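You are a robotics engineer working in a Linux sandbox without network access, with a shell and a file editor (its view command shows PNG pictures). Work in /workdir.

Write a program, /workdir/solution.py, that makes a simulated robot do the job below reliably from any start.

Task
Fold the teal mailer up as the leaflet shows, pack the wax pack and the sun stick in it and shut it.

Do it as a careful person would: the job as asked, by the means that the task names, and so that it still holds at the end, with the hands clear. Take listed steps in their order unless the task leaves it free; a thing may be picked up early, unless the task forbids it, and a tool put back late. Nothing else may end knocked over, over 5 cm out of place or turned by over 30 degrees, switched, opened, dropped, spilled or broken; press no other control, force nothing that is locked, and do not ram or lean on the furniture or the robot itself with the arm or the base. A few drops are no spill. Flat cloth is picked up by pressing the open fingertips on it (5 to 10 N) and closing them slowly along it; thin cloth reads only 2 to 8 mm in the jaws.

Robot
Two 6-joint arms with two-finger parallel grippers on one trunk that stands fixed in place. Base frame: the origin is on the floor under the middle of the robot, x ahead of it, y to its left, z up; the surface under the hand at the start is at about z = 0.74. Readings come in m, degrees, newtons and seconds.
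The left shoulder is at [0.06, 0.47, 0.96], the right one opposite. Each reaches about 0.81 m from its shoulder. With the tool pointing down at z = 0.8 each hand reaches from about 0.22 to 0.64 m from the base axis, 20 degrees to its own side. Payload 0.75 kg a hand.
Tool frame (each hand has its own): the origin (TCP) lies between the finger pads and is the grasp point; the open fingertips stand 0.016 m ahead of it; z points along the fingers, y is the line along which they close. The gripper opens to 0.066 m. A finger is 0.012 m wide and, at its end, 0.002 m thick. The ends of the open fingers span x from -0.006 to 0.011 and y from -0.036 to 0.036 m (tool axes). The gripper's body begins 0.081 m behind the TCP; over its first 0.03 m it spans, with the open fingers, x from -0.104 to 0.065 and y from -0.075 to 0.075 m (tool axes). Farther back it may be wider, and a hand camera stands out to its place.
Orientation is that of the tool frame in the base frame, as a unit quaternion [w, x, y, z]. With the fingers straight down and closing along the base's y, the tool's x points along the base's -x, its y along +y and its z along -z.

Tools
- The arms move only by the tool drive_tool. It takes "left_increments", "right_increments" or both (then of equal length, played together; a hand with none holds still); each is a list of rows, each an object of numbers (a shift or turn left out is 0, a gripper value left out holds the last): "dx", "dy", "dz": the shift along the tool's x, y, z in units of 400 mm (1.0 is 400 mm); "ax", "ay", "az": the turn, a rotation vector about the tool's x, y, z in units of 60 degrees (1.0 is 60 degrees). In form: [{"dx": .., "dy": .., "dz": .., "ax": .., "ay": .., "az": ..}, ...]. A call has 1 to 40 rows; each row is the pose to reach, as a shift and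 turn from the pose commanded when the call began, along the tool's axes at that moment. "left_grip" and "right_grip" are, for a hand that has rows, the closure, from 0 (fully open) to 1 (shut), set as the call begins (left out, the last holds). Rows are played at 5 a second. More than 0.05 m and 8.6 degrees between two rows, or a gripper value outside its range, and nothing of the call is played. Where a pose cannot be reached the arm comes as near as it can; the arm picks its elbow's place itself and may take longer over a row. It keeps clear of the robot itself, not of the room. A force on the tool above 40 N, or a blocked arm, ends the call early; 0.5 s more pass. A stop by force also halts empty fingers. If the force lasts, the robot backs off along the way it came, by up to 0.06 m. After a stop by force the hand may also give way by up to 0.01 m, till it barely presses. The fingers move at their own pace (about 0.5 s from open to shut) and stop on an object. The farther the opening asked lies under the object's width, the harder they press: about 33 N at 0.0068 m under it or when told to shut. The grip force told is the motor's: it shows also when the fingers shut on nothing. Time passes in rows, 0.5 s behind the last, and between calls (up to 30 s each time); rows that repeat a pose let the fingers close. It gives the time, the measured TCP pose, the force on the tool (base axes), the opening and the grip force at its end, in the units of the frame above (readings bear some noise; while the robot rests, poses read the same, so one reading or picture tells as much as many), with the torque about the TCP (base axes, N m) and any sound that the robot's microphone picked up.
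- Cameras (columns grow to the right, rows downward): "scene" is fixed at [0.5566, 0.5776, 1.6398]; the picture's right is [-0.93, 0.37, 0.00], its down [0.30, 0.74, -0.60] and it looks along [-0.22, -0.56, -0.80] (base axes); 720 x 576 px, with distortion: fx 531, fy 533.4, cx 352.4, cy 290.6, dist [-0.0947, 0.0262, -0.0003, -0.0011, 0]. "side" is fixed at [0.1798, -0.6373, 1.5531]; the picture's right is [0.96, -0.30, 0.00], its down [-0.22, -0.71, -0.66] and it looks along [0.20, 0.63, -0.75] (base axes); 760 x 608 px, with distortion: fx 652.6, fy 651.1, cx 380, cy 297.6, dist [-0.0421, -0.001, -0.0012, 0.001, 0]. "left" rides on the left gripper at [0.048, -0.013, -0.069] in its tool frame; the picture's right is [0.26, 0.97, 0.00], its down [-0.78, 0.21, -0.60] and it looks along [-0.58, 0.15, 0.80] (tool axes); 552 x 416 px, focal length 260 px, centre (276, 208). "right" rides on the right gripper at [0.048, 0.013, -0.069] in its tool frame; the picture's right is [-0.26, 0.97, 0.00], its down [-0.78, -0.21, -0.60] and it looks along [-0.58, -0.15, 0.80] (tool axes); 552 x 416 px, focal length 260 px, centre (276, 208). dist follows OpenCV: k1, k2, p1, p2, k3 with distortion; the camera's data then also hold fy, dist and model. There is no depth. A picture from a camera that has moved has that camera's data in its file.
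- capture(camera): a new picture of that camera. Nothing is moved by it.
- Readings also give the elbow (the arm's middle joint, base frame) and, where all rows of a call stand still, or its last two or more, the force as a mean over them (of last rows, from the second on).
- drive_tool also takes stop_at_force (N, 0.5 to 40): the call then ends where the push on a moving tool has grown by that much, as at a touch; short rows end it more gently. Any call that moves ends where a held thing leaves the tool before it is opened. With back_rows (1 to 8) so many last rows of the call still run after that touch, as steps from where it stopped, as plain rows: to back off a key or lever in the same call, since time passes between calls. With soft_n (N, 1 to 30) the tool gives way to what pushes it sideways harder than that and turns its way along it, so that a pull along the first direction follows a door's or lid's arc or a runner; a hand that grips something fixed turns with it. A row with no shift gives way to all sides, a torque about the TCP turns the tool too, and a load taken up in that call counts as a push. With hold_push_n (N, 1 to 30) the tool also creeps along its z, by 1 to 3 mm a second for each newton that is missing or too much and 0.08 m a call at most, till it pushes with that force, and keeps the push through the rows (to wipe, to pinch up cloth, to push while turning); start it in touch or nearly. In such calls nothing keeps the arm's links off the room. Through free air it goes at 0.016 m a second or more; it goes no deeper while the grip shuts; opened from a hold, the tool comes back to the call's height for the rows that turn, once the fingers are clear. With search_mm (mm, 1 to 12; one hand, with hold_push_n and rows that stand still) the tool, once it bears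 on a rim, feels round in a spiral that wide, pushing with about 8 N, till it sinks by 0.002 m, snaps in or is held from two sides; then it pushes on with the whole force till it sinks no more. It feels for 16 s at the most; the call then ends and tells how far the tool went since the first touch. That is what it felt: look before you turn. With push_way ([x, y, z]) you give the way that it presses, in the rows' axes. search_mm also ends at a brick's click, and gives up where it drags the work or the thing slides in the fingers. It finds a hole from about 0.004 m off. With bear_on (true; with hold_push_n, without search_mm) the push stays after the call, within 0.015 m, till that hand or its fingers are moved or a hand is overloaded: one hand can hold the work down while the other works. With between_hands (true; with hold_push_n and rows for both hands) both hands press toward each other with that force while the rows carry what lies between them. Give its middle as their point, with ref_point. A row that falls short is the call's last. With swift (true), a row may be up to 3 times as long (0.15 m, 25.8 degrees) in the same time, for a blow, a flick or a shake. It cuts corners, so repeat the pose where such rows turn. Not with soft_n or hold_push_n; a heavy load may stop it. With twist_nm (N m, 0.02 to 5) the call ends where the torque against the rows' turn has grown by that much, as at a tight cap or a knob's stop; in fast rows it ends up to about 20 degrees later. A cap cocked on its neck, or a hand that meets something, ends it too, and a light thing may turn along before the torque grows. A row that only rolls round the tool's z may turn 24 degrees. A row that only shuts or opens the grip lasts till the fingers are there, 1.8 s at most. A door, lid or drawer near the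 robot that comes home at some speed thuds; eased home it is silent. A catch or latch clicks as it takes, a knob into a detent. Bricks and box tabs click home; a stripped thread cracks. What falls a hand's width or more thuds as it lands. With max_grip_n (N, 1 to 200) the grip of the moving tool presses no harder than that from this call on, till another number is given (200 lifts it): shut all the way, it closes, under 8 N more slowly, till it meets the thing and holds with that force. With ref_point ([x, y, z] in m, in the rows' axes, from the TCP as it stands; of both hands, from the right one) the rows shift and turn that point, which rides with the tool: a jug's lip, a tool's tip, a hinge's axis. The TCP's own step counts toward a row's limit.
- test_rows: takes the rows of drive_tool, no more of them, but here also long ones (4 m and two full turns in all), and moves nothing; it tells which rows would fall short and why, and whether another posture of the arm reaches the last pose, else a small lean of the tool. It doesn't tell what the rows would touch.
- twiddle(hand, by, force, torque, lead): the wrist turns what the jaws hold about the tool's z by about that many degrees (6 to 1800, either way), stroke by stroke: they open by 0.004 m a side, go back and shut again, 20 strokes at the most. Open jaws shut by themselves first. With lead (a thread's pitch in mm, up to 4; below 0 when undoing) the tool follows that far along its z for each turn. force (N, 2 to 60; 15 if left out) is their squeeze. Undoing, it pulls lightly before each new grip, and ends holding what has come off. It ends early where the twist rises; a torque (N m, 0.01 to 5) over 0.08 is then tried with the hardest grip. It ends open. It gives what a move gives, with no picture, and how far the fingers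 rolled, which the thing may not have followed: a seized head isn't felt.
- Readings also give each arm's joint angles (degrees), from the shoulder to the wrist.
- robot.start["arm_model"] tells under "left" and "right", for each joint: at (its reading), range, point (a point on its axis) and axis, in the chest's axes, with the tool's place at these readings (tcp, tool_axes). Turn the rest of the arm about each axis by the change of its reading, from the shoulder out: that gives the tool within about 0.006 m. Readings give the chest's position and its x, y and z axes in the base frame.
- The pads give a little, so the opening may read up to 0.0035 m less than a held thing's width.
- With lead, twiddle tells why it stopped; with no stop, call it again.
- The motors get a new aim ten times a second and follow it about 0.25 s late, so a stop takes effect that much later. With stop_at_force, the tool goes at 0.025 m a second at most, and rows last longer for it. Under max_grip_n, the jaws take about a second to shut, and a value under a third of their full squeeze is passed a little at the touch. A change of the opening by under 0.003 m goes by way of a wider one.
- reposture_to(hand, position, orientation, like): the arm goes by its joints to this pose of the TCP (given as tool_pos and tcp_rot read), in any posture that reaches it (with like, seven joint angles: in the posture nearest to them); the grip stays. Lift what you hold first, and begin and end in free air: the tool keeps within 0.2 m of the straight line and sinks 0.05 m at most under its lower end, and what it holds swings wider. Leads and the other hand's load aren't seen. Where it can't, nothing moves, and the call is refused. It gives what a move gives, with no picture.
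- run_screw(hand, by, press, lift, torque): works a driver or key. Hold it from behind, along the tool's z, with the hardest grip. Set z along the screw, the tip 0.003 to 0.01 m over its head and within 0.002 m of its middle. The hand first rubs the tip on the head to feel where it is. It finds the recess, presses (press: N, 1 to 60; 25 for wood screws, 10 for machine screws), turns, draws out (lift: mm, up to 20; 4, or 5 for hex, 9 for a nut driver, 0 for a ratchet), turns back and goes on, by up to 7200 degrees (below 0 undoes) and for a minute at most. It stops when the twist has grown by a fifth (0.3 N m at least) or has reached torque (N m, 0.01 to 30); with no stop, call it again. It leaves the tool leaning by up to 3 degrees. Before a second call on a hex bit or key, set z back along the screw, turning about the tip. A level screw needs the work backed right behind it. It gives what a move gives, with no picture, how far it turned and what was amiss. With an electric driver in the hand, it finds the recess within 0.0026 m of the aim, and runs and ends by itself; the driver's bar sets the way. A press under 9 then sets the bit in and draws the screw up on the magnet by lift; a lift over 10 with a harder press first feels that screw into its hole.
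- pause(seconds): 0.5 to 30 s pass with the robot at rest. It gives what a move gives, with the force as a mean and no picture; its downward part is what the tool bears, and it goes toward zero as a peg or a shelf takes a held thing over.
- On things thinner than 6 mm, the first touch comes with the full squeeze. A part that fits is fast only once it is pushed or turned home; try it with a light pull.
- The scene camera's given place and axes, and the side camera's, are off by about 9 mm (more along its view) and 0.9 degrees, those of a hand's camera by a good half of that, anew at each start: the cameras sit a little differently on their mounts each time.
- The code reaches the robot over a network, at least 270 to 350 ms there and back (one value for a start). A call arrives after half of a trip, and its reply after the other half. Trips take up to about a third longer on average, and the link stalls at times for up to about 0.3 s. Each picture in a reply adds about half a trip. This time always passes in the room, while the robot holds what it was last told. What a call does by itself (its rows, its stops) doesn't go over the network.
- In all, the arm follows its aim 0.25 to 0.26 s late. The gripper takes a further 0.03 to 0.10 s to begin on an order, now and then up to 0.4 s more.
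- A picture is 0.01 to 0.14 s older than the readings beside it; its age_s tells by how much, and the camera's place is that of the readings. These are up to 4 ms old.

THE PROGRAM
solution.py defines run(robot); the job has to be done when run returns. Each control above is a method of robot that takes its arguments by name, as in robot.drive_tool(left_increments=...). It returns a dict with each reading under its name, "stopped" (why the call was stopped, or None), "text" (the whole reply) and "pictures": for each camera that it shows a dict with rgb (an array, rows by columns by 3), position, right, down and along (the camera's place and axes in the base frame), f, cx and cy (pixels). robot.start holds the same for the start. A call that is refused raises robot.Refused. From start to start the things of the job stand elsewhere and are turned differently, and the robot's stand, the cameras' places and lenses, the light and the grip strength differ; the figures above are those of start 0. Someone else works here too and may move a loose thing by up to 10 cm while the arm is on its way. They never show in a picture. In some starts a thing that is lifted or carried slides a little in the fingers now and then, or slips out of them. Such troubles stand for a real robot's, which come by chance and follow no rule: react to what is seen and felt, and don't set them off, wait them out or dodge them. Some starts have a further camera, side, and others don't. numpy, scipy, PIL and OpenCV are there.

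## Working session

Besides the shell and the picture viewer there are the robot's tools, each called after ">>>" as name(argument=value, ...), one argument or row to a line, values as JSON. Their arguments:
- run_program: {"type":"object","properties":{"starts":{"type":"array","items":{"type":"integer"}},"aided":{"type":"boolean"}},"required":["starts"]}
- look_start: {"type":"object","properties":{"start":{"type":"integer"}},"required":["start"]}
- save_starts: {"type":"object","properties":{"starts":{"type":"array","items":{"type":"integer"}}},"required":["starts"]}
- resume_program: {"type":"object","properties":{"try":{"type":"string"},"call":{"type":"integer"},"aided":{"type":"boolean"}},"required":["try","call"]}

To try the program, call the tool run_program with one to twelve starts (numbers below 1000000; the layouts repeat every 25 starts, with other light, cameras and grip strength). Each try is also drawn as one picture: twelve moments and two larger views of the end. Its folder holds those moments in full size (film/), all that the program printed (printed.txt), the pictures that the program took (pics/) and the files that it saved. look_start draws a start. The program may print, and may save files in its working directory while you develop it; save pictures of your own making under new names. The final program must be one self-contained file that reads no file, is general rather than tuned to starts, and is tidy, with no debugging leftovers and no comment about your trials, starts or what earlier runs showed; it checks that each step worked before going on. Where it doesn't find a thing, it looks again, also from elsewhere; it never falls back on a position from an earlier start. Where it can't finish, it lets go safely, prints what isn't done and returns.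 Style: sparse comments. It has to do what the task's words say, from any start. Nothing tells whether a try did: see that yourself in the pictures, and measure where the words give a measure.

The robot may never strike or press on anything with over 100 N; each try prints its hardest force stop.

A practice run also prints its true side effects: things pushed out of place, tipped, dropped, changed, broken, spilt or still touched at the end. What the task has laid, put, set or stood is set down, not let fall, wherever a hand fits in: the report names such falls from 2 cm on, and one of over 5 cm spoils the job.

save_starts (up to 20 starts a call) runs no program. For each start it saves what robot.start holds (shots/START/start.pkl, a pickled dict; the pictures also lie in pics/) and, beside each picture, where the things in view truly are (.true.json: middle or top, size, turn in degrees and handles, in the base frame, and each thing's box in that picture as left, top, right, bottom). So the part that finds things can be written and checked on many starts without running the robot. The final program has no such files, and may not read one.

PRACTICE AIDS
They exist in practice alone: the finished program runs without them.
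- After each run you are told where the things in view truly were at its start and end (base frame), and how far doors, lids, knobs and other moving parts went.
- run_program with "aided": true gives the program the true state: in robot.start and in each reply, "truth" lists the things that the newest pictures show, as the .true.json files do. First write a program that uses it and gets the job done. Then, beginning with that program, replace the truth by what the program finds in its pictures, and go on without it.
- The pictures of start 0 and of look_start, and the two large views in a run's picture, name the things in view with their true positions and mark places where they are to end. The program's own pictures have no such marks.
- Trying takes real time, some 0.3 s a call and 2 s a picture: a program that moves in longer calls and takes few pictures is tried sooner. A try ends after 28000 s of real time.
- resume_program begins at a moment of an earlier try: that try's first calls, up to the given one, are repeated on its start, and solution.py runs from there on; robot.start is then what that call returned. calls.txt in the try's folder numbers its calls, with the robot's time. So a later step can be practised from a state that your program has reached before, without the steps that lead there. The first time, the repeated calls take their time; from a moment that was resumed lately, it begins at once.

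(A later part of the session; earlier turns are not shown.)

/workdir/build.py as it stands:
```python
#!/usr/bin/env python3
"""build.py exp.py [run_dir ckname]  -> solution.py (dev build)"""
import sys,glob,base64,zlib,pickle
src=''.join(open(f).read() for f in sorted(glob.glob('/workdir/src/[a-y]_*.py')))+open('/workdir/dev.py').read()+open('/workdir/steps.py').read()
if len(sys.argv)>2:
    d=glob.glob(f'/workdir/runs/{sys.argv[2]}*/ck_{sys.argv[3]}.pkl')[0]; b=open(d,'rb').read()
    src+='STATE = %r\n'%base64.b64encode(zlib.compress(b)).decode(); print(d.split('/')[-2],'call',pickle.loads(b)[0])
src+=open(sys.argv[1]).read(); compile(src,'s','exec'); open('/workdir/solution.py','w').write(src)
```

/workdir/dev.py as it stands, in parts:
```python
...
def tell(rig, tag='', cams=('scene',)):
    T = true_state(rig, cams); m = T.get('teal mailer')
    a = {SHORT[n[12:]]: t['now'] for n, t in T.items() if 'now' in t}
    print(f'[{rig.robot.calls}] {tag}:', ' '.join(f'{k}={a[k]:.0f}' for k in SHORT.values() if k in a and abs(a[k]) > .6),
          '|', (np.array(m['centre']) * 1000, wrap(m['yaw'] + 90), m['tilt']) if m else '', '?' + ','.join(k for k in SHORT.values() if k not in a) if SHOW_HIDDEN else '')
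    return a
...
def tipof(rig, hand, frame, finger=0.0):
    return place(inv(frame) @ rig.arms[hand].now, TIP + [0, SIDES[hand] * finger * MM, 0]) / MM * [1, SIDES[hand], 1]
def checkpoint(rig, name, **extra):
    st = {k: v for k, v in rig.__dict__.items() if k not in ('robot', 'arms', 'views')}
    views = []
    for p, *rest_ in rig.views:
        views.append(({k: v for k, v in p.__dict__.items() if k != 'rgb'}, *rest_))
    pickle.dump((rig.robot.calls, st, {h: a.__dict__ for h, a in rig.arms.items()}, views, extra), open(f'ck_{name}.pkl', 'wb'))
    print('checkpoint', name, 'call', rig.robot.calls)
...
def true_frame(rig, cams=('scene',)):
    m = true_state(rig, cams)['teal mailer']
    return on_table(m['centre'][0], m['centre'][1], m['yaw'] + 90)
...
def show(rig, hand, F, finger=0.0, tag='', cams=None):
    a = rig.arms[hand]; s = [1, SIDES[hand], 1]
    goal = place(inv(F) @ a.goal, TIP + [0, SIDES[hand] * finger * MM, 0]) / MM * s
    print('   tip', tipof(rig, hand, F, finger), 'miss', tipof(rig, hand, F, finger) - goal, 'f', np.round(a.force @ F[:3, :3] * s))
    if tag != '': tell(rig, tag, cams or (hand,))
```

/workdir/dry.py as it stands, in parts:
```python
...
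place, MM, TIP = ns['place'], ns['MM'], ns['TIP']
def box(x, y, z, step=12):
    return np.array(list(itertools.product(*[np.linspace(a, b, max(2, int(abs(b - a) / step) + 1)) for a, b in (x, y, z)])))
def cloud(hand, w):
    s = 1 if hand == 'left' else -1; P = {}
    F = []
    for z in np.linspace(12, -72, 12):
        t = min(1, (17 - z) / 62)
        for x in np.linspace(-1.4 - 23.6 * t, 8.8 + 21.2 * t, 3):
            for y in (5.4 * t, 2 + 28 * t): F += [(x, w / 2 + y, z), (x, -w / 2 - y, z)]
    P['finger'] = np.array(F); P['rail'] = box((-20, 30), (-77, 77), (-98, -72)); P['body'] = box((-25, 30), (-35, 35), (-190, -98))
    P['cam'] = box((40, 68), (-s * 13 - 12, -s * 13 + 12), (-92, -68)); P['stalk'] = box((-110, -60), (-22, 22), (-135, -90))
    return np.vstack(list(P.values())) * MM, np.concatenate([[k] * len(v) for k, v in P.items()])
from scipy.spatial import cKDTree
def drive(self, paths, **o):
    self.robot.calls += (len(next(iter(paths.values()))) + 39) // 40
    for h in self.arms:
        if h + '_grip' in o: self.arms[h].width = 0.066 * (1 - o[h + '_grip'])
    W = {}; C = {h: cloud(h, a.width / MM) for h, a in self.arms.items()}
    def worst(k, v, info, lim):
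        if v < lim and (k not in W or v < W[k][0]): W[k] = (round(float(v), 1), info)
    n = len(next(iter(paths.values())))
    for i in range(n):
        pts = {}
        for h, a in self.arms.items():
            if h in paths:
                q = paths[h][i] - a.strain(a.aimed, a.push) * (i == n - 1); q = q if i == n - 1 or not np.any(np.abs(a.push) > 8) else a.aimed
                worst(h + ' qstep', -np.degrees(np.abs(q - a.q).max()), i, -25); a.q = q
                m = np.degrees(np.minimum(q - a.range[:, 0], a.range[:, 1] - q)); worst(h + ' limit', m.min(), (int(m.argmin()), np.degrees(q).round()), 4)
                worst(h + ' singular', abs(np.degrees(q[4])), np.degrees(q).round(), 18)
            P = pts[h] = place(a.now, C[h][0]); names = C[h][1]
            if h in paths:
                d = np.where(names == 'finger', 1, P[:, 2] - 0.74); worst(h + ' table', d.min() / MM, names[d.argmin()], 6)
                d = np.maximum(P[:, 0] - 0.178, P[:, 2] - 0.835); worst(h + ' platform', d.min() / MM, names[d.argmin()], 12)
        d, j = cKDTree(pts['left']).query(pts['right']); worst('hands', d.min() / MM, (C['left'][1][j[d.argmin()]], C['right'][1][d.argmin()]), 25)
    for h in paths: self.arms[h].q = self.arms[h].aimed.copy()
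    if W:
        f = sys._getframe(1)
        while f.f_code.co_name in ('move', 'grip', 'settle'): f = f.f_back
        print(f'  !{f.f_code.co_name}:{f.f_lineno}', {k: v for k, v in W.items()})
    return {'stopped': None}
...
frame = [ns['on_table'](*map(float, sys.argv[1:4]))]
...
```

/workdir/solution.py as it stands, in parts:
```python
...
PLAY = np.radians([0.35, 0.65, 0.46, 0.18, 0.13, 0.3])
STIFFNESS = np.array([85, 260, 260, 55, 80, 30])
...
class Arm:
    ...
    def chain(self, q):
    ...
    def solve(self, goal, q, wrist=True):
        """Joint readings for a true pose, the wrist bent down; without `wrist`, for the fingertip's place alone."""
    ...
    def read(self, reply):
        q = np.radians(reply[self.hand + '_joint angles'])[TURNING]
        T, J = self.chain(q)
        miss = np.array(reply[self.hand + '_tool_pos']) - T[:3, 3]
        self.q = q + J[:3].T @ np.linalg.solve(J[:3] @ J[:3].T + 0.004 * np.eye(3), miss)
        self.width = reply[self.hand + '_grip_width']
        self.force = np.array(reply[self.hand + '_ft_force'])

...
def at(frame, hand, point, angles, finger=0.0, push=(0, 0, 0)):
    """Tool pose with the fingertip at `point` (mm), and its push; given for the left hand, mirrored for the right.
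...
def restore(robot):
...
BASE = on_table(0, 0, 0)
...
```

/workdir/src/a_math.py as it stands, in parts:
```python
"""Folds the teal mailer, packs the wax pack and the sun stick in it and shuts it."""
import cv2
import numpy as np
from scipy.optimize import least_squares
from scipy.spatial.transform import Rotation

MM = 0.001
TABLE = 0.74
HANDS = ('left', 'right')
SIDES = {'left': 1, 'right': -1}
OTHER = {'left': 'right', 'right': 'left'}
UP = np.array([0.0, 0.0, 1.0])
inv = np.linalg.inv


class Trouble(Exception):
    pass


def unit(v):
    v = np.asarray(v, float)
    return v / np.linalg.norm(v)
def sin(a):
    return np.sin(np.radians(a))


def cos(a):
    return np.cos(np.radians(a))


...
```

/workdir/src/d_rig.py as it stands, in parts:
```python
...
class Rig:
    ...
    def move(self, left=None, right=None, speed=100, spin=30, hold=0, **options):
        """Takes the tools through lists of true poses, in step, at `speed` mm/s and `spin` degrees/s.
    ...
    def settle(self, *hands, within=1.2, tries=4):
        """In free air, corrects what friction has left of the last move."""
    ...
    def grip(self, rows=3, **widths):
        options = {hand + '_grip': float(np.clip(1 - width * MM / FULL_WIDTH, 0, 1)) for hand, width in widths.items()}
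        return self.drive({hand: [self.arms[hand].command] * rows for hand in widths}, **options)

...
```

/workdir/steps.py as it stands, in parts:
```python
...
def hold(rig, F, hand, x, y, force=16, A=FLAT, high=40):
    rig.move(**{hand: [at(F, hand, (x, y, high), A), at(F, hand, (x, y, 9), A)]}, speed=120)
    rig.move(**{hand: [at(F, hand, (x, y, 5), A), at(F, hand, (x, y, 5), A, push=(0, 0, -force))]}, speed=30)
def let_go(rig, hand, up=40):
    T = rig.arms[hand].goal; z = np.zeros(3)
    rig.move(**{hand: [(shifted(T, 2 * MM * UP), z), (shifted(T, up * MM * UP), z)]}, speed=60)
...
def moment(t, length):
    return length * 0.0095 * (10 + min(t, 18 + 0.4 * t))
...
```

>>> resume_program(
  try="runs/014_start6",
  call=46,
  aided=true,
)

```text
start 6: the program ran to its end; ended at 264 s after 118 calls; force stops 1, the hardest at 40 N; side effects: none; picture: runs/019_start6/film.png
truly, at the start (base frame, m): teal mailer middle [0.37, 0.003, 0.741], turned -113.0 degrees; wax pack middle [0.418, 0.376, 0.75], turned -17.0 degrees; teal mailer inside top [0.373, 0.001, 0.743], turned -113.0 degrees; sun stick middle [0.482, -0.311, 0.749], turned -20.0 degrees; teal mailer right outer wall middle [0.325, -0.103, 0.741], turned to -0.0 degrees (shut 90.0, open 0.0); teal mailer right wall top middle [0.312, -0.135, 0.741], turned to -0.0 degrees (shut 90.0, open 0.0); teal mailer right back ear middle [0.403, -0.121, 0.741], turned to 0.0 degrees (shut 90.0, open 0.0); teal mailer right inner wall middle [0.298, -0.167, 0.741], turned to -0.0 degrees (shut 90.0, open 0.0); teal mailer right front ear middle [0.258, -0.06, 0.741], turned to -0.0 degrees (shut 90.0, open 0.0); teal mailer back wall middle [0.444, -0.029, 0.741], turned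 to -0.0 degrees (shut 90.0, open 0.0); teal mailer right lid wing middle [0.479, -0.147, 0.741], turned to 0.0 degrees (shut 90.0, open 0.0); teal mailer front wall middle [0.296, 0.034, 0.741], turned to 0.0 degrees (shut 90.0, open 0.0); teal mailer left front ear middle [0.336, 0.127, 0.741], turned to -0.0 degrees (shut 90.0, open 0.0); teal mailer lid middle [0.517, -0.059, 0.741], turned to -0.0 degrees (shut 90.0, open 0.0); teal mailer left outer wall middle [0.414, 0.109, 0.741], turned to -0.0 degrees (shut 90.0, open 0.0); teal mailer left wall top middle [0.428, 0.141, 0.741], turned to -0.0 degrees (shut 90.0, open 0.0)
truly, at the end (base frame, m): teal mailer middle [0.419, -0.013, 0.741], turned -78.0 degrees; wax pack middle [0.418, 0.376, 0.75], turned -17.0 degrees; teal mailer inside top [0.423, -0.012, 0.743], turned -78.0 degrees; sun stick middle [0.482, -0.311, 0.749], turned -20.0 degrees; teal mailer right lid wing middle [0.511, -0.091, 0.848], turned to -1.4 degrees (shut 90.0, open 0.0); teal mailer left front ear middle [0.322, 0.068, 0.752], turned to 28.7 degrees (shut 90.0, open 0.0); teal mailer right back ear middle [0.498, -0.1, 0.77], turned to -5.3 degrees (shut 90.0, open 0.0); teal mailer left wall top middle [0.389, 0.134, 0.742], turned to 0.4 degrees (shut 90.0, open 0.0); teal mailer right wall top middle [0.45, -0.16, 0.742], turned to 1.2 degrees (shut 90.0, open 0.0); teal mailer right outer wall middle [0.443, -0.126, 0.742], turned to 0.6 degrees (shut 90.0, open 0.0); teal mailer left inner wall middle [0.382, 0.167, 0.742], turned to -0.1 degrees (shut 90.0, open 0.0); teal mailer left outer wall middle [0.396, 0.099, 0.742], turned to 0.2 degrees (shut 90.0, open 0.0); teal mailer right inner wall middle [0.456, -0.193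, 0.744], turned to 1.2 degrees (shut 90.0, open 0.0); teal mailer lid middle [0.492, 0.002, 0.849], turned to 6.1 degrees (shut 90.0, open 0.0); teal mailer right front ear middle [0.362, -0.128, 0.743], turned to 1.3 degrees (shut 90.0, open 0.0); teal mailer left back ear middle [0.457, 0.098, 0.77], turned to -6.8 degrees (shut 90.0, open 0.0)
truly, parts that move: teal mailer right outer wall turns from 90 (shut) to 0 (open) degrees: -0 at the start, -0.1 to 6.7 on the way, 0.6 at the end; teal mailer right wall top turns from 90 (shut) to 0 (open) degrees: -0 at the start, -0 to 4.3 on the way, 1.2 at the end; teal mailer right back ear turns from 90 (shut) to 0 (open) degrees: 0 at the start, -20.8 to 0.2 on the way, -5.3 at the end; teal mailer right inner wall turns from 90 (shut) to 0 (open) degrees: -0 at the start, -0 to 2.8 on the way, 1.2 at the end; teal mailer right front ear turns from 90 (shut) to 0 (open) degrees: -0 at the start, -0 to 4.5 on the way, 1.3 at the end; teal mailer back wall turns from 90 (shut) to 0 (open) degrees: -0 at the start, -0 to 77.4 on the way, 74.3 at the end; teal mailer right lid wing turns from 90 (shut) to 0 (open) degrees: 0 at the start, -1.6 to 0.2 on the way, -1.4 at the end; teal mailer front wall turns from 90 (shut) to 0 (open) degrees: 0 at the start, 0 to 5.8 on the way, 1.4 at the end
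w=14 rfe=1 rt=1 | (array([371.,   7., 742.]), -8.0, 0) 
   tip [-33.8  67.3  63. ] miss [5.1 0.3 4.4] f [2. 2. 8.]
[95] 148: Lid=15 lw=14 rfe=1 rbe=-7 rt=1 | (array([370.,   7., 741.]), -8.0, 0) 
   tip [-40.4  67.5  52. ] miss [4.9 0.5 4.5] f [ 1.  3. 11.]
[98] 155: Lid=18 Tk=-1 lw=14 rfe=1 rbe=-21 rt=1 | (array([370.,   7., 741.]), -8.0, 0) 
[102] back: Lid=6 lbe=-7 lw=11 rfe=1 rbe=-7 rt=1 | (array([370.,   7., 742.]), -8.0, 0) 
checkpoint w1 call 103
checkpoint d call 110
edge [-73.4 125.    1.6]
[122] cranked: B=77 lfe=60 lbe=-7 lt=1 lw=11 rfe=1 rbe=-7 rt=1 | (array([397.,   3., 742.]), -2.0, 0) 
[124] released: B=77 lfe=28 lbe=-7 lt=1 lw=11 rfe=1 rbe=-7 rt=1 | (array([397.,   3., 742.]), -2.0, 0) 
stopped: stopped in row 14 (left hand): the force on the tool passed its limit at 40 N (the readings are from after the stop); the commanded pose is now the measured one
   tip [-84.9  77.6   0.8] miss [0. 0. 0.] f [-1. -0.  1.]
[133] under: F=3 B=71 Lid=6 lfe=32 lt=1 rbe=-7 ro=1 rt=1 rw=-2 | (array([410.,  -6., 743.]), 8.0, 1) 
   tip [-91.8  69.4  14.5] miss [-0.3  5.4 -7.3] f [  4.  -4. -10.]
[135] 30: F=4 B=75 Lid=6 lfe=32 lt=1 rfe=4 rbe=-6 ro=5 rt=1 rw=-2 | (array([409.,  -7., 749.]), 12.0, 5) 
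   tip [-70.9  72.3  32.8] miss [ -5.    8.3 -12.6] f [ -6.   5. -11.]
[137] 75: F=6 B=76 Lid=6 lfe=30 lt=1 rfe=1 rbe=-6 ro=7 rt=1 ri=1 rw=-2 | (array([422.,  -7., 759.]), 6.0, 9) 
[140] back: F=2 B=75 Lid=6 lfe=30 lt=1 rfe=1 rbe=-5 ro=2 rt=1 ri=1 rw=-2 | (array([411.,  -7., 750.]), 14.0, 7) 
checkpoint l-1 call 140
   tip [-92.3  63.8  17.2] miss [ 0.6  1.8 -1. ] f [-1.  6.  4.]
[147] in: F=1 lfe=29 lbe=-7 lt=1 rfe=1 rbe=-5 ro=2 rt=1 ri=1 rw=-2 | (array([407., -18., 753.]), 17.0, 5) 
   tip [-60.1  65.6  43.2] miss [ 5.8  3.6 -2.3] f [-2.  2. -7.]
[150] 75: F=1 lfe=29 lbe=-7 rfe=1 rbe=-5 ro=6 rt=4 ri=3 rw=-2 | (array([424., -16., 770.]), 10.0, 13) 
   tip [-24.3  66.6  39.5] miss [ 5.2  4.6 -4.8] f [-3.  6.  4.]
[153] 120: F=1 lfe=29 lbe=-7 rfe=1 rbe=-5 ro=6 rt=4 ri=3 rw=-1 | (array([442., -12., 768.]), 2.0, 12) 
   tip [-8.  68.5 21.8] miss [ 3.   6.5 -7.5] f [-4.  5.  4.]
[156] 148: F=1 lfe=29 lbe=-7 rfe=1 rbe=-5 ro=4 rt=2 ri=1 rw=-1 | (array([451., -11., 758.]), -1.0, 8) 
   tip [-3.8 70.4 13.7] miss [  4.    8.4 -10.5] f [-4.  4.  5.]
[159] 155: F=1 lfe=29 lbe=-7 rfe=1 rbe=-5 ro=3 rt=1 ri=1 rw=-1 | (array([453., -10., 753.]), -2.0, 6) 
[163] back: B=74 lfe=29 lbe=-7 rfe=1 rbe=-5 rt=1 ri=1 rw=-1 | (array([419., -13., 741.]), 12.0, 0) 
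checkpoint w-1 call 164
```

```bash
cd /workdir && head -24 runs/019_start6/printed.txt | cut -c1-150
```

```text
edge [169.  122.7   1.9]
[58] cranked: lw=33 | (array([372.,   7., 742.]), -8.0, 0) 
[60] released: lw=12 | (array([373.,   7., 742.]), -8.0, 0) 
   tip [157.8  72.9   0.9] miss [ 3.8  2.9 -1.6] f [15.  0. -3.]
[72] under: B=2 lw=26 | (array([372.,   7., 741.]), -9.0, 0) 
   tip [138.7  70.1  40.3] miss [ -2.3   0.1 -11.8] f [14. -5. -9.]
[74] 30: B=23 Lid=5 lw=20 | (array([372.,   7., 741.]), -8.0, 0) 
   tip [78.  70.8 95.4] miss [-0.2  0.8 -6.9] f [10. -1. -7.]
[76] 75: B=70 Lid=5 lw=15 | (array([372.,   7., 741.]), -8.0, 0) 
[79] back: B=31 Lid=1 lw=14 | (array([372.,   7., 741.]), -8.0, 0) 
checkpoint l1 call 79
   tip [144.1  64.9  41.5] miss [-0.9 -2.1 -2.4] f [-10.   4.   4.]
[86] in: B=30 Lid=1 lw=14 rt=1 | (array([372.,   7., 742.]), -8.0, 0) 
   tip [78.2 66.5 98.4] miss [ 0.1 -0.5 -3.8] f [10. -3. -6.]
[89] 75: B=71 Lid=3 lw=15 ro=1 rt=2 | (array([372.,   7., 746.]), -8.0, 2) 
   tip [ 1.4 68.  92.9] miss [ 3.2  1.  -0.4] f [ 7. -1. -5.]
[92] 120: Lid=4 lw=14 rfe=1 rt=1 | (array([371.,   7., 742.]), -8.0, 0) 
   tip [-33.8  67.3  63. ] miss [5.1 0.3 4.4] f [2. 2. 8.]
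[95] 148: Lid=15 lw=14 rfe=1 rbe=-7 rt=1 | (array([370.,   7., 741.]), -8.0, 0) 
   tip [-40.4  67.5  52. ] miss [4.9 0.5 4.5] f [ 1.  3. 11.]
[98] 155: Lid=18 Tk=-1 lw=14 rfe=1 rbe=-21 rt=1 | (array([370.,   7., 741.]), -8.0, 0) 
[102] back: Lid=6 lbe=-7 lw=11 rfe=1 rbe=-7 rt=1 | (array([370.,   7., 742.]), -8.0, 0) 
checkpoint w1 call 103
checkpoint d call 110
```

```bash
cd /workdir && ls runs/019_start6/pics | grep png | tail -32 | tr '\n' ' '; sed -n '124,136p' runs/019_start6/calls.txt | cut -c1-100; ./mm.py 019 6 3 480 left,scene 11
```

```text
116_left.png 117_side.png 120_left.png 121_side.png 123_left.png 124_side.png 125_scene.png 128_scene.png 135_scene.png 147_left.png 150_left.png 154_left.png 155_scene.png 159_left.png 161_left.png 164_left.png 166_left.png 167_scene.png 169_left.png 170_scene.png 174_left.png 176_left.png 177_side.png 179_left.png 180_side.png 183_left.png 184_side.png 186_left.png 187_side.png 189_left.png 190_side.png 191_scene.png 124 212.4 s capture
125 214.8 s drive_tool
126 216.7 s drive_tool
127 218.7 s drive_tool
128 219.0 s capture
129 219.5 s capture
130 222.1 s drive_tool
131 223.2 s drive_tool
132 227.1 s drive_tool
133 227.4 s capture
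134 229.2 s drive_tool
135 229.6 s capture
136 231.8 s drive_tool
```

View /workdir/tmp/m.png

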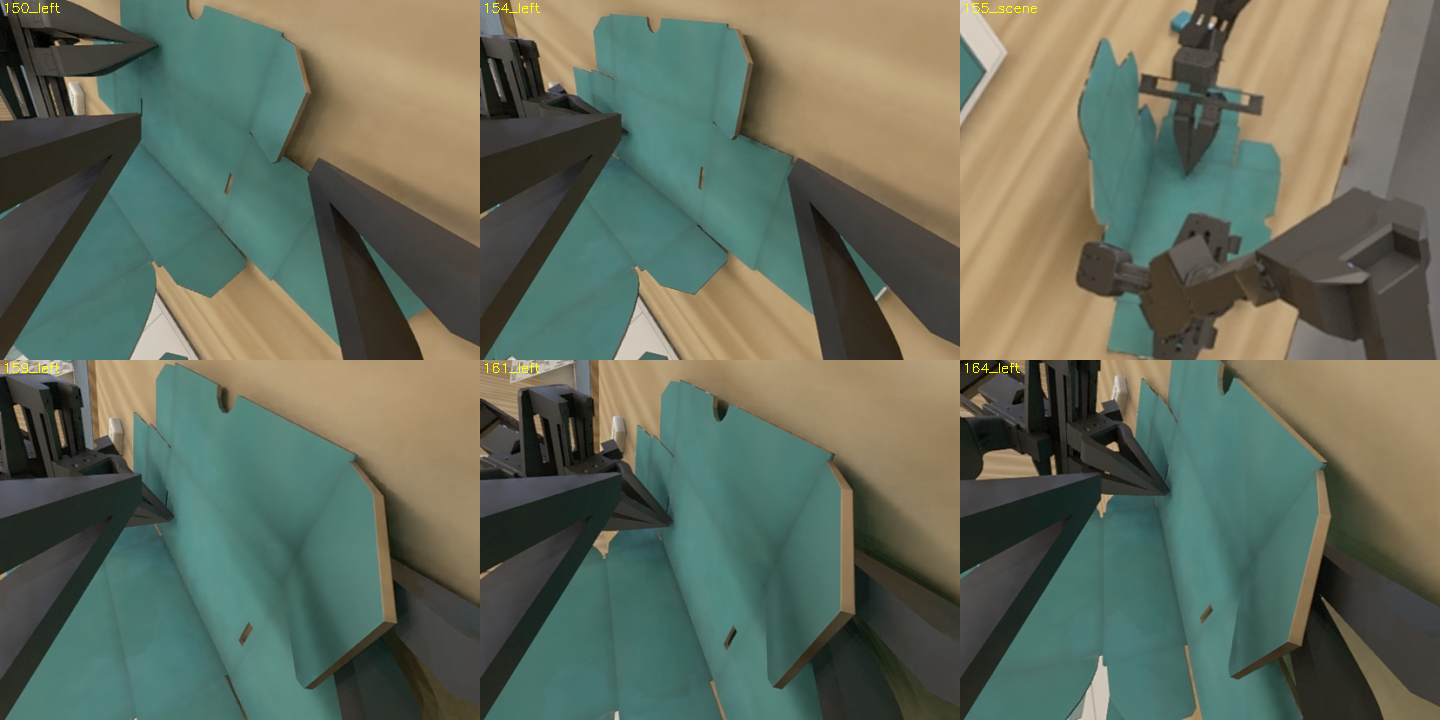

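```bash
cd /workdir && cat > tmp/ph.py <<'EOF'
import itertools
ns={}; exec(open('/workdir/solution.py').read(),ns); globals().update(ns)
class R: start={}; Refused=Exception
rig,_=restore(R()); a=rig.arms['left']
for name,p,A,f in (('front',(312,75,2),(-92,58,-90),33),('018',(320,65,45),(-76,50,0),33),('017',(430,75,50),(-98,50,0),0),('wing',(540,55,2),(-98,58,-90),33),('f2',(312,75,2),(-110,58,-90),33)):
    q=a.solve(at(BASE,'left',p,A,f)[0],a.q); T,J=a.chain(q); J=J.copy(); J[3:]/=0.2
    W=[np.linalg.solve(J.T,PLAY*STIFFNESS*np.array(s))[:3] for s in itertools.product((1,-1),repeat=6)]
    C=J[:3]@np.diag(1/STIFFNESS)@J[:3].T*1000
    print(name,np.degrees(q).round(),'max phantom',np.linalg.norm(W,axis=1).max().round(),'compliance',C.round(2).tolist())
EOF
python3 tmp/ph.py
```

```text
front [ 39.  38. 118. 114.  47. -67.] max phantom 17.0 compliance [[2.89, 0.97, 0.48], [0.97, 1.27, -0.68], [0.48, -0.68, 1.49]]
018 [  51.   27.  127.  141.   29. -162.] max phantom 17.0 compliance [[2.49, 0.9, 0.45], [0.9, 1.43, -0.87], [0.45, -0.87, 1.5]]
017 [  29.   42.   91.   72.   51. -121.] max phantom 20.0 compliance [[2.81, 1.5, 0.54], [1.5, 2.05, -0.59], [0.54, -0.59, 1.68]]
wing [ 25.  69.  46.  67.  64. -17.] max phantom 41.0 compliance [[3.01, 2.24, 0.63], [2.24, 3.05, -0.61], [0.63, -0.61, 2.41]]
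f2 [ 36.  42. 107.  88.  56. -56.] max phantom 18.0 compliance [[2.95, 0.81, 0.41], [0.81, 1.22, -0.6], [0.41, -0.6, 1.4]]
```

```bash
cd /workdir && cat >> steps.py <<'EOF'
def crank(rig, F, hand, hinge, way, length, top=55, A=(-90, 45, -90), width=66):
    way = np.array([*way, 0.0])
    def spot(r, z, inward=0, down=0):
        return at(F, hand, np.array([*hinge, z]) + r * way, A, width / 2, -inward * way - down * UP)
    def arc(t, r, push=0):
        return spot(r * cos(t), 1.3 + r * sin(t), push * cos(t), push * sin(t))
    rig.move(**{hand: [spot(length + 12, 40), spot(length + 7, 7)]}, speed=120); rig.settle(hand)
    rig.move(**{hand: [spot(length + 5, 0.5), spot(length + 5, 0.5, 0, 6), spot(length, 1, 10, 5), arc(0, length, 8)]}, speed=15, hold=1)
    print('edge', tipof(rig, hand, F, width / 2))
    rig.move(**{hand: [arc(t, length, 7) for t in np.linspace(10, top, 6)]}, speed=25); tell(rig, 'cranked', (hand,))
    rig.move(**{hand: [arc(top - 10, length + 8), arc(top / 3, length + 10)]}, speed=40); tell(rig, 'released', (hand,))
def front_wall(rig):
    F = true_frame(rig, ('scene',)); A = (0, 24, -90); hand = 'left'; w = 50; y = 25
    rig.grip(left=w, right=0)
    rig.move(left=[at(F, hand, (-40, 120, 90), (-45, 5, -45)), at(F, hand, (-110, y, 70), A, w / 2)])
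    hold(rig, F, 'right', 0, 35, 22, (-85, 45, 0), 60)
    crank(rig, F, hand, (-49, y), (-1, 0), 63, 55, A, w)
    let_go(rig, 'right', 30)
    F = true_frame(rig, ('left', 'scene'))
    hold(rig, F, 'right', 0, 135, 22, high=30)
    def arc(t, extra=0):
        f = moment(t, 160) / 50 + extra; u = np.array([-cos(t), 0, sin(t)]); n = np.array([sin(t), 0, cos(t)])
        p = np.array([-49, y, 1.3]) + 63 * u - 2.5 * n + 17 * (np.array([sin(A[1] + 5), 0, -cos(A[1] + 5)]) if t < 61 else -u)
        return at(F, hand, p, A, w / 2, f * n)
    rig.move(left=at(F, hand, (-116, y, 6), A, w / 2), speed=60)
    for ts in ((22, 35, 48, 60), (75, 90, 105, 120), (135, 146)):
        rig.move(left=[arc(t) for t in ts], speed=40); show(rig, hand, F, w / 2, ts[-1], (hand, 'side'))
    rig.move(left=arc(150, 4), speed=40, hold=8); show(rig, hand, F, w / 2, 150, (hand, 'side'))
    rig.move(left=[arc(t) for t in (135, 115, 95, 75, 61)] + [at(F, hand, (-95, y, 90), A, w / 2)], speed=80); tell(rig, 'back', (hand, 'side', 'scene'))
    let_go(rig, 'right', 60)
EOF
cat > x12.py <<'EOF'
def run(robot):
    rig, _ = restore(robot)
    front_wall(rig)
    checkpoint(rig, 'f')
EOF
./build.py x12.py 019 d && ./dry.py 0.397 0.003 -2 | grep '!'
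```

```text
019_start6 call 110Traceback (most recent call last):
  File "/workdir/./dry.py", line 56, in <module>
    ns['run'](R())
    ~~~~~~~~~^^^^^
  File "<string>", line 779, in run
  File "<string>", line 762, in front_wall
  File "<string>", line 752, in crank
  File "<string>", line 458, in move
  File "<string>", line 380, in solve
Trouble: the left hand cannot reach [0.3 0.  0.8]
```

```bash
cd /workdir && cat > tmp/ph.py <<'EOF'
import sys
ns={}; exec(open('/workdir/solution.py').read(),ns); globals().update(ns)
class R: start={}; Refused=Exception
rig,_=restore(R()); a=rig.arms['left']; a.range=a.range*2
for spec in sys.argv[1:]:
    v=list(map(float,spec.split(',')))
    try: print(v,np.degrees(a.solve(at(BASE,'left',v[:3],v[3:6])[0],a.q)).round())
    except Trouble as e: print(v,e)
EOF
cp tmp/ph.py ik.py; python3 ik.py 300,25,10,0,24,-90 300,25,10,0,24,90 300,25,10,0,24,0 400,25,30,0,24,90 300,25,10,-20,24,-90 300,25,10,-20,24,90 400,80,30,0,25,0 400,80,30,0,0,0 400,80,30,0,0,180 400,80,30,-90,30,90 400,200,3,-90,45,90 400,200,3,-90,45,-90 400,80,30,0,25,180
```

```text
[300.0, 25.0, 10.0, 0.0, 24.0, -90.0] [ 69.  41.  90. -31.  47. 179.]
[300.0, 25.0, 10.0, 0.0, 24.0, 90.0] [ 69.  43.  88. -30.  48.  -1.]
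[300.0, 25.0, 10.0, 0.0, 24.0, 0.0] [ 69.  42.  88. -30.  48.  88.]
[400.0, 25.0, 30.0, 0.0, 24.0, 90.0] [ 59.  47.  74. -25.  52. -17.]
[300.0, 25.0, 10.0, -20.0, 24.0, -90.0] [ 67.  38.  97. -32.  35. 161.]
[300.0, 25.0, 10.0, -20.0, 24.0, 90.0] [ 68.  39.  96. -31.  36. -19.]
[400.0, 80.0, 30.0, 0.0, 25.0, 0.0] [ 55.  39.  90. -30.  44.  76.]
[400.0, 80.0, 30.0, 0.0, 0.0, 0.0] [47. 46. 71.  2. 65. 45.]
[400.0, 80.0, 30.0, 0.0, 0.0, 180.0] [  48.   45.   73.    2.   64. -135.]
[400.0, 80.0, 30.0, -90.0, 30.0, 90.0] [  38.   37.   97.   45.   36. -177.]
[400.0, 200.0, 3.0, -90.0, 45.0, 90.0] [ 18.  37. 116.  82.  45. 126.]
[400.0, 200.0, 3.0, -90.0, 45.0, -90.0] [ 17.  37. 115.  81.  45. -52.]
[400.0, 80.0, 30.0, 0.0, 25.0, 180.0] [  56.   39.   91.  -31.   43. -103.]
```

```bash
cd /workdir && python3 - <<'EOF'
s=open('steps.py').read()
s=s.replace("r * way, A, width / 2, -inward","r * way, A, -np.sign(A[2]) * width / 2, -inward").replace("tipof(rig, hand, F, width / 2)","tipof(rig, hand, F, -np.sign(A[2]) * width / 2)")
i=s.index('def front_wall'); s=s[:i]+s[i:].replace("(0, 24, -90)","(0, 24, 90)").replace("w / 2","-w / 2").replace("(-45, 5, -45)","(0, 5, 30)").replace("(-40, 120, 90)","(-80, 120, 90)")
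open('steps.py','w').write(s)
EOF
./build.py x12.py 019 d && ./dry.py 0.397 0.003 -2 | grep '!'
```

```text
019_start6 call 110
  !crank:752 {'left platform': (7.2, np.str_('rail'))}
  !crank:753 {'left platform': (7.2, np.str_('rail')), 'hands': (20.5, (np.str_('stalk'), np.str_('rail')))}
  !crank:756 {'left platform': (5.9, np.str_('rail'))}
  !let_go:695 {'right table': (5.7, np.str_('cam'))}
  !front_wall:770 {'left platform': (10.5, np.str_('rail'))}
```

```bash
cd /workdir && sed -i 's/A = (0, 24, 90)/A = (0, 19, 90)/; s/hold(rig, F, .right., 0, 35, 22, (-85, 45, 0), 60)/hold(rig, F, "right", 8, 45, 22, (-90, 45, 0), 60)/' steps.py && ./build.py x12.py 019 d && ./dry.py 0.397 0.003 -2 | grep '!'
```

```text
019_start6 call 110
  !let_go:695 {'right table': (5.7, np.str_('cam'))}
```

>>> resume_program(
  try="runs/019_start6",
  call=110,
  aided=true,
)

```text
start 6: the program ran to its end; ended at 247 s after 37 calls; force stops 0; side effects: none; picture: runs/020_start6/film.png
truly, at the start (base frame, m): teal mailer middle [0.37, 0.003, 0.741], turned -113.0 degrees; wax pack middle [0.418, 0.376, 0.75], turned -17.0 degrees; teal mailer inside top [0.373, 0.001, 0.743], turned -113.0 degrees; sun stick middle [0.482, -0.311, 0.749], turned -20.0 degrees; teal mailer right outer wall middle [0.325, -0.103, 0.741], turned to -0.0 degrees (shut 90.0, open 0.0); teal mailer right wall top middle [0.312, -0.135, 0.741], turned to -0.0 degrees (shut 90.0, open 0.0); teal mailer right back ear middle [0.403, -0.121, 0.741], turned to 0.0 degrees (shut 90.0, open 0.0); teal mailer right inner wall middle [0.298, -0.167, 0.741], turned to -0.0 degrees (shut 90.0, open 0.0); teal mailer right front ear middle [0.258, -0.06, 0.741], turned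 to -0.0 degrees (shut 90.0, open 0.0); teal mailer back wall middle [0.444, -0.029, 0.741], turned to -0.0 degrees (shut 90.0, open 0.0); teal mailer right lid wing middle [0.479, -0.147, 0.741], turned to 0.0 degrees (shut 90.0, open 0.0); teal mailer front wall middle [0.296, 0.034, 0.741], turned to 0.0 degrees (shut 90.0, open 0.0); teal mailer left front ear middle [0.336, 0.127, 0.741], turned to -0.0 degrees (shut 90.0, open 0.0); teal mailer lid middle [0.517, -0.059, 0.741], turned to -0.0 degrees (shut 90.0, open 0.0); teal mailer left outer wall middle [0.414, 0.109, 0.741], turned to -0.0 degrees (shut 90.0, open 0.0); teal mailer left wall top middle [0.428, 0.141, 0.741], turned to -0.0 degrees (shut 90.0, open 0.0)
truly, at the end (base frame, m): teal mailer middle [0.349, 0.03, 0.742], turned -96.0 degrees; wax pack middle [0.418, 0.376, 0.75], turned -17.0 degrees; teal mailer inside top [0.353, 0.03, 0.743], turned -96.0 degrees; sun stick middle [0.482, -0.311, 0.749], turned -20.0 degrees; teal mailer right wall top middle [0.332, -0.119, 0.742], turned to 0.9 degrees (shut 90.0, open 0.0); teal mailer right outer wall middle [0.336, -0.084, 0.742], turned to 0.1 degrees (shut 90.0, open 0.0); teal mailer right inner wall middle [0.328, -0.152, 0.742], turned to -0.0 degrees (shut 90.0, open 0.0); teal mailer right back ear middle [0.415, -0.079, 0.748], turned to -1.3 degrees (shut 90.0, open 0.0); teal mailer front wall middle [0.269, 0.039, 0.742], turned to 0.1 degrees (shut 90.0, open 0.0); teal mailer right front ear middle [0.259, -0.061, 0.742], turned to 0.6 degrees (shut 90.0, open 0.0); teal mailer left front ear middle [0.281, 0.14, 0.742], turned to 0.0 degrees (shut 90.0, open 0.0); teal mailer right lid wing middle [0.491, -0.081, 0.773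], turned to -0.9 degrees (shut 90.0, open 0.0); teal mailer left outer wall middle [0.361, 0.145, 0.742], turned to 0.0 degrees (shut 90.0, open 0.0); teal mailer back wall middle [0.428, 0.021, 0.75], turned to 14.3 degrees (shut 90.0, open 0.0); teal mailer left wall top middle [0.365, 0.179, 0.742], turned to 0.5 degrees (shut 90.0, open 0.0); teal mailer left back ear middle [0.438, 0.122, 0.749], turned to -1.9 degrees (shut 90.0, open 0.0)
truly, parts that move: teal mailer right outer wall turns from 90 (shut) to 0 (open) degrees: -0 at the start, -0.1 to 3.8 on the way, 0.1 at the end; teal mailer right wall top turns from 90 (shut) to 0 (open) degrees: -0 at the start, -0 to 1.7 on the way, 0.9 at the end; teal mailer right back ear turns from 90 (shut) to 0 (open) degrees: 0 at the start, -20.8 to 0.3 on the way, -1.3 at the end; teal mailer right inner wall turns from 90 (shut) to 0 (open) degrees: -0 at the start, -0 to -0 on the way, -0 at the end; teal mailer right front ear turns from 90 (shut) to 0 (open) degrees: -0 at the start, -0 to 0.7 on the way, 0.6 at the end; teal mailer back wall turns from 90 (shut) to 0 (open) degrees: -0 at the start, -0 to 77.4 on the way, 14.3 at the end; teal mailer right lid wing turns from 90 (shut) to 0 (open) degrees: 0 at the start, -0.9 to 0.2 on the way, -0.9 at the end; teal mailer front wall turns from 90 (shut) to 0 (open) degrees: 0 at the start, 0 to 0.2 on the way, 0.1 at the end
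edge [-88.2  33.1   5.1]
[122] cranked: B=8 Lid=6 rfe=1 ro=2 rt=1 rw=-1 | (array([351.,  32., 748.]), -6.0, 8) 
[124] released: B=8 Lid=6 ro=2 rt=1 rw=-1 | (array([351.,  32., 749.]), -6.0, 8) 
   tip [-62.   22.1  41.1] miss [13.8 -2.9  2. ] f [-1.  0. -6.]
[133] 60: B=14 lbe=-2 rbe=-1 rt=1 rw=-1 | (array([349.,  31., 742.]), -6.0, 0) 
   tip [-13.5  23.5  43.8] miss [14.6 -1.5  1.4] f [-6.  7.  1.]
[136] 120: B=14 Lid=6 lbe=-2 rbe=-1 rt=1 | (array([349.,  31., 742.]), -6.0, 0) 
   tip [ 0.2 23.8 28.3] miss [12.5 -1.2 -0.8] f [-6.  7.  3.]
[139] 146: B=14 Lid=6 lbe=-2 lw=11 rbe=-1 rt=1 | (array([349.,  31., 742.]), -6.0, 0) 
   tip [ 6.1 28.  23.8] miss [16.5  3.  -2.7] f [-4.  3.  3.]
[142] 150: B=14 Lid=6 lbe=-2 lw=11 rbe=-1 rt=1 | (array([349.,  31., 742.]), -6.0, 0) 
[146] back: B=14 lbe=-2 rbe=-1 rt=1 rw=-1 | (array([349.,  31., 742.]), -6.0, 0) 
checkpoint f call 147
```

```bash
cd /workdir && cat runs/020_start6/printed.txt | head -5; sed -n '110,124p' runs/020_start6/calls.txt | tr '\n' ';'; ls runs/020_start6/film runs/020_start6/pics | tr '\n' ' ' | cut -c1-900; ./mm.py 020 4 4 400 left,scene 11
```

```text
edge [-88.2  33.1   5.1]
[122] cranked: B=8 Lid=6 rfe=1 ro=2 rt=1 rw=-1 | (array([351.,  32., 748.]), -6.0, 8) 
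[124] released: B=8 Lid=6 ro=2 rt=1 rw=-1 | (array([351.,  32., 749.]), -6.0, 8) 
   tip [-62.   22.1  41.1] miss [13.8 -2.9  2. ] f [-1.  0. -6.]
[133] 60: B=14 lbe=-2 rbe=-1 rt=1 rw=-1 | (array([349.,  31., 742.]), -6.0, 0) 
110 189.9 s drive_tool;111 190.2 s capture;112 192.2 s drive_tool;113 197.7 s drive_tool;114 200.6 s drive_tool;115 202.6 s drive_tool;116 204.3 s drive_tool;117 205.4 s drive_tool;118 206.4 s drive_tool;119 207.5 s drive_tool;120 210.4 s drive_tool;121 213.8 s drive_tool;122 214.1 s capture;123 216.5 s drive_tool;124 216.9 s capture;runs/020_start6/film: 00_84s.png 01_96s.png 02_110s.png 03_117s.png 04_131s.png 05_147s.png 06_168s.png 07_190s.png 08_201s.png 09_214s.png 10_232s.png 11_247s.png  runs/020_start6/pics: 139_scene.json 139_scene.png 152_left.json 152_left.png 154_left.json 154_left.png 156_left.json 156_left.png 157_scene.json 157_scene.png 162_left.json 162_left.png 163_side.json 163_side.png 166_left.json 166_left.png 167_side.json 167_side.png 169_left.json 169_left.png 170_side.json 170_side.png 172_left.json 172_left.png 173_side.json 173_side.png 175_left.json 175_left.png 176_side.json 176_side.png 177_scene.json 177_scene.png 
```

View /workdir/tmp/m.png

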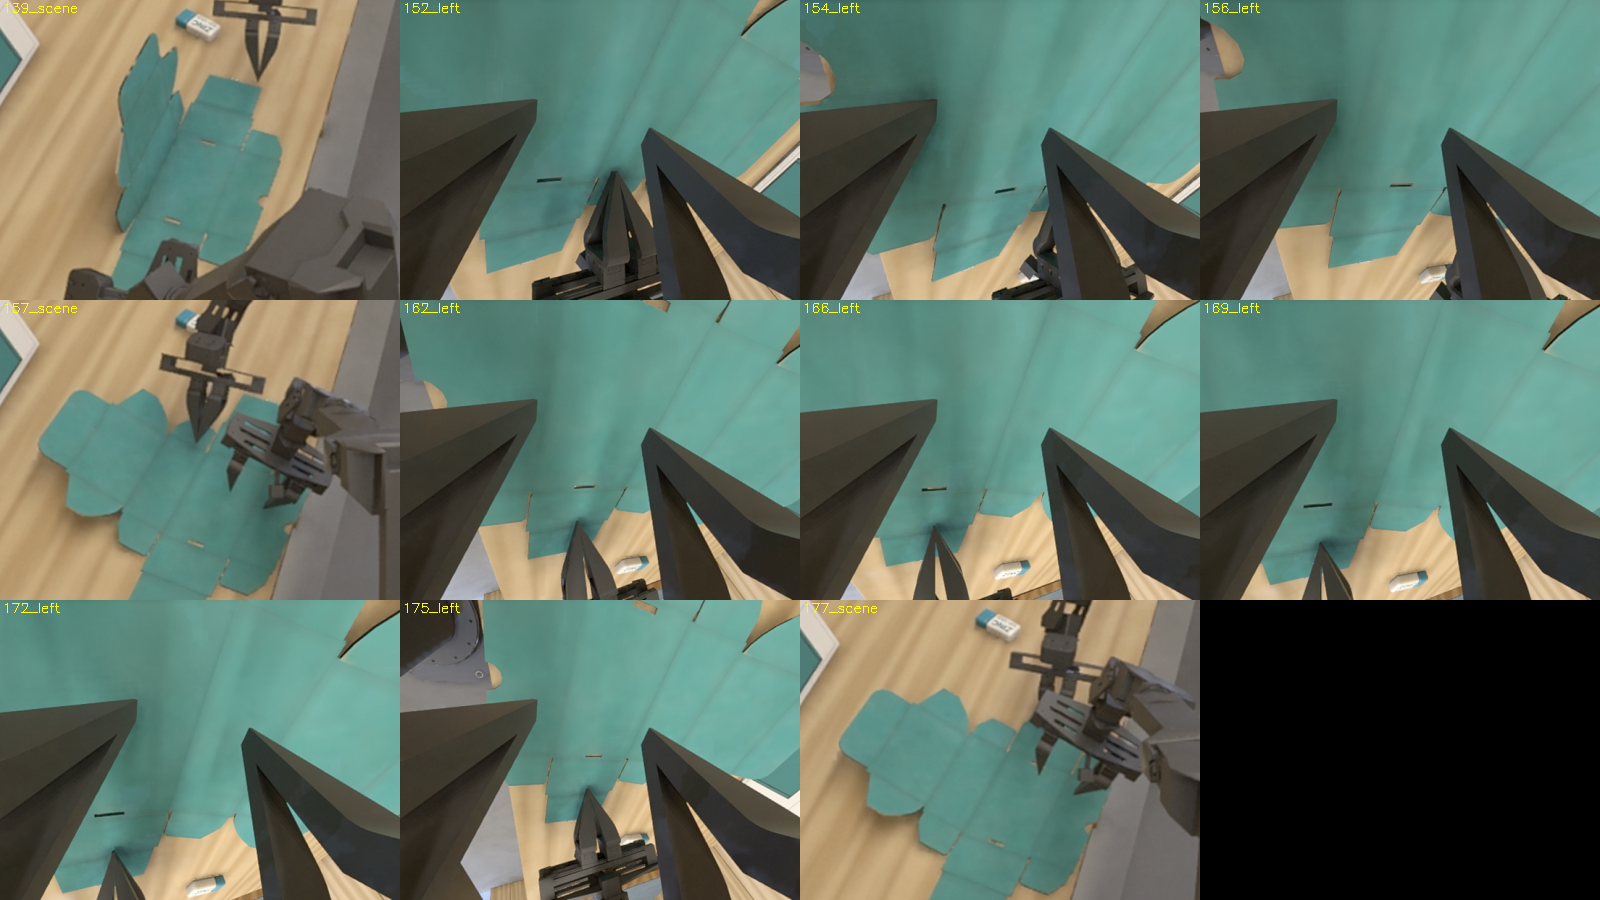

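```bash
cd /workdir && python3 - <<'EOF'
s=open('dry.py').read()
s=s.replace("def box(x, y, z, step=12)","def box(x, y, z, step=7)").replace("np.linspace(12, -72, 12)","np.linspace(12, -72, 18)").replace("8.8 + 21.2 * t, 3)","8.8 + 21.2 * t, 2 + int(7 * t))").replace("for y in (5.4 * t, 2 + 28 * t)","for y in np.linspace(5.4 * t, 2 + 28 * t, 2 + int(2 * t))")
s=s.replace("def drive(self, paths, **o):","""import cv2
def card_points():
    out = {}
    for n, (*_, o) in ns['PANELS'].items():
        c = np.float32(o[:, :2] / MM); lo, hi = c.min(0), c.max(0)
        P = [(x, y) for x in np.arange(lo[0], hi[0], 5) for y in np.arange(lo[1], hi[1], 5) if cv2.pointPolygonTest(c, (float(x), float(y)), False) >= 0]
        P += [a + t * (b - a) for a, b in zip(c, np.roll(c, -1, 0)) for t in np.arange(0, 1, 4 / np.linalg.norm(b - a))]
        out[n] = np.c_[np.array(P), np.full(len(P), 1.3)] * MM
    return out
CP = card_points(); FOLDS = {}; TOUCH = {}
LONG = {'F': 'front', 'B': 'back', 'Lid': 'lid', 'Tk': 'tuck', **{h[0] + k: f'{h} {n}' for h in ('left', 'right') for k, n in dict(fe='front ear', be='back ear', o='outer', t='top', i='inner', w='wing').items()}}
def expect(touch=None, **folds):
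    FOLDS.update({LONG.get(k, k): v for k, v in folds.items()})
    if touch is not None: TOUCH.clear(); TOUCH.update(touch)
ns['expect'] = expect
def drive(self, paths, **o):
    T = ns['panel_poses'](FOLDS); card = np.vstack([place(frame[0] @ T[n], P) for n, P in CP.items()]); label = np.concatenate([[n] * len(P) for n, P in CP.items()])
    up = card[:, 2] > 0.748; trees = {}
    for h in self.arms:
        use = up & np.array([not any(k in n for k in TOUCH.get(h, ())) for n in label]); trees[h] = (cKDTree(card[use]), label[use]) if use.any() else None""")
s=s.replace("        d, j = cKDTree(pts['left'])","""                if trees[h]:
                    d, j = trees[h][0].query(P, distance_upper_bound=0.007)
                    for k in np.nonzero(d < 0.007)[0]: worst(f'{h[0]}:{names[k]}-{trees[h][1][j[k]]}', d[k] / MM, i, 7)
        d, j = cKDTree(pts['left'])""")
s=s.replace("{k: v for k, v in W.items()})","'; '.join(f'{k} {v[0]} {v[1]}' for k, v in W.items()).replace('np.str_', ''))").replace("names[d.argmin()], 6)","names[d.argmin()], 4)")
s=s.replace("ns['run'](R())","expect(**{k: float(v) for k, v in (a.split('=') for a in sys.argv[4:])})\nns['run'](R())")
open('dry.py','w').write(s)
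s=open('dev.py').read()+"def expect(*a, **k): pass\n"; open('dev.py','w').write(s)
s=open('steps.py').read()
s=s.replace('hold(rig, F, "right", 8, 45, 22, (-90, 45, 0), 60)','hold(rig, F, "right", -15, 55, 22, (-82, 45, 0), 25)').replace("w = 50; y = 25","w = 50; y = 40").replace("    rig.move(left=at(F, hand, (-116, y, 6)","    y = 15\n    rig.move(left=at(F, hand, (-116, y, 6)").replace("hold(rig, F, 'right', 0, 135, 22, high=30)\n    def arc","hold(rig, F, 'right', -10, 135, 22, high=30)\n    def arc")
open('steps.py','w').write(s)
EOF
./build.py x12.py 019 d && time ./dry.py 0.397 0.003 -2 B=80 Lid=6| grep '!'
```

```text
019_start6 call 110
  !let_go:696 r:rail-right wing 6.5 4
  !hold:692 r:rail-right wing 3.7 0
  !front_wall:774 hands 20.0 (('stalk'), ('stalk'))
  !front_wall:774 hands 18.1 (('stalk'), ('stalk')); l:rail-lid 6.5 2
  !front_wall:775 l:finger-back 6.2 0; l:rail-lid 2.2 0; hands 17.9 (('stalk'), ('stalk'))
  !front_wall:776 hands 19.8 (('stalk'), ('stalk'))
real	0m2.871s
user	0m2.802s
sys	0m0.107s
```

```bash
cd /workdir && python3 - <<'EOF'
s=open('steps.py').read()
s=s.replace("    let_go(rig, 'right', 30)\n    F = true_frame(rig, ('left', 'scene'))\n    hold(rig, F, 'right', -10, 135, 22, high=30)","    let_go(rig, 'right', 15)\n    F = true_frame(rig, ('left', 'scene'))\n    hold(rig, F, 'right', -10, 142, 22, high=20)").replace("w = 50; y = 40","w = 40; y = 40").replace("    y = 15\n","    y = 25\n")
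open('steps.py','w').write(s)
EOF
./build.py x12.py 019 d && ./dry.py 0.397 0.003 -2 B=80 Lid=6| grep '!'
```

```text
019_start6 call 110
  !crank:753 left platform 9.0 rail
  !crank:754 left platform 10.6 rail
  !crank:757 left platform 9.0 rail
  !let_go:696 r:rail-right wing 6.5 4
  !hold:692 r:rail-right wing 4.0 0
  !front_wall:772 left platform 8.9 rail
  !front_wall:775 l:rail-lid 3.4 0
```

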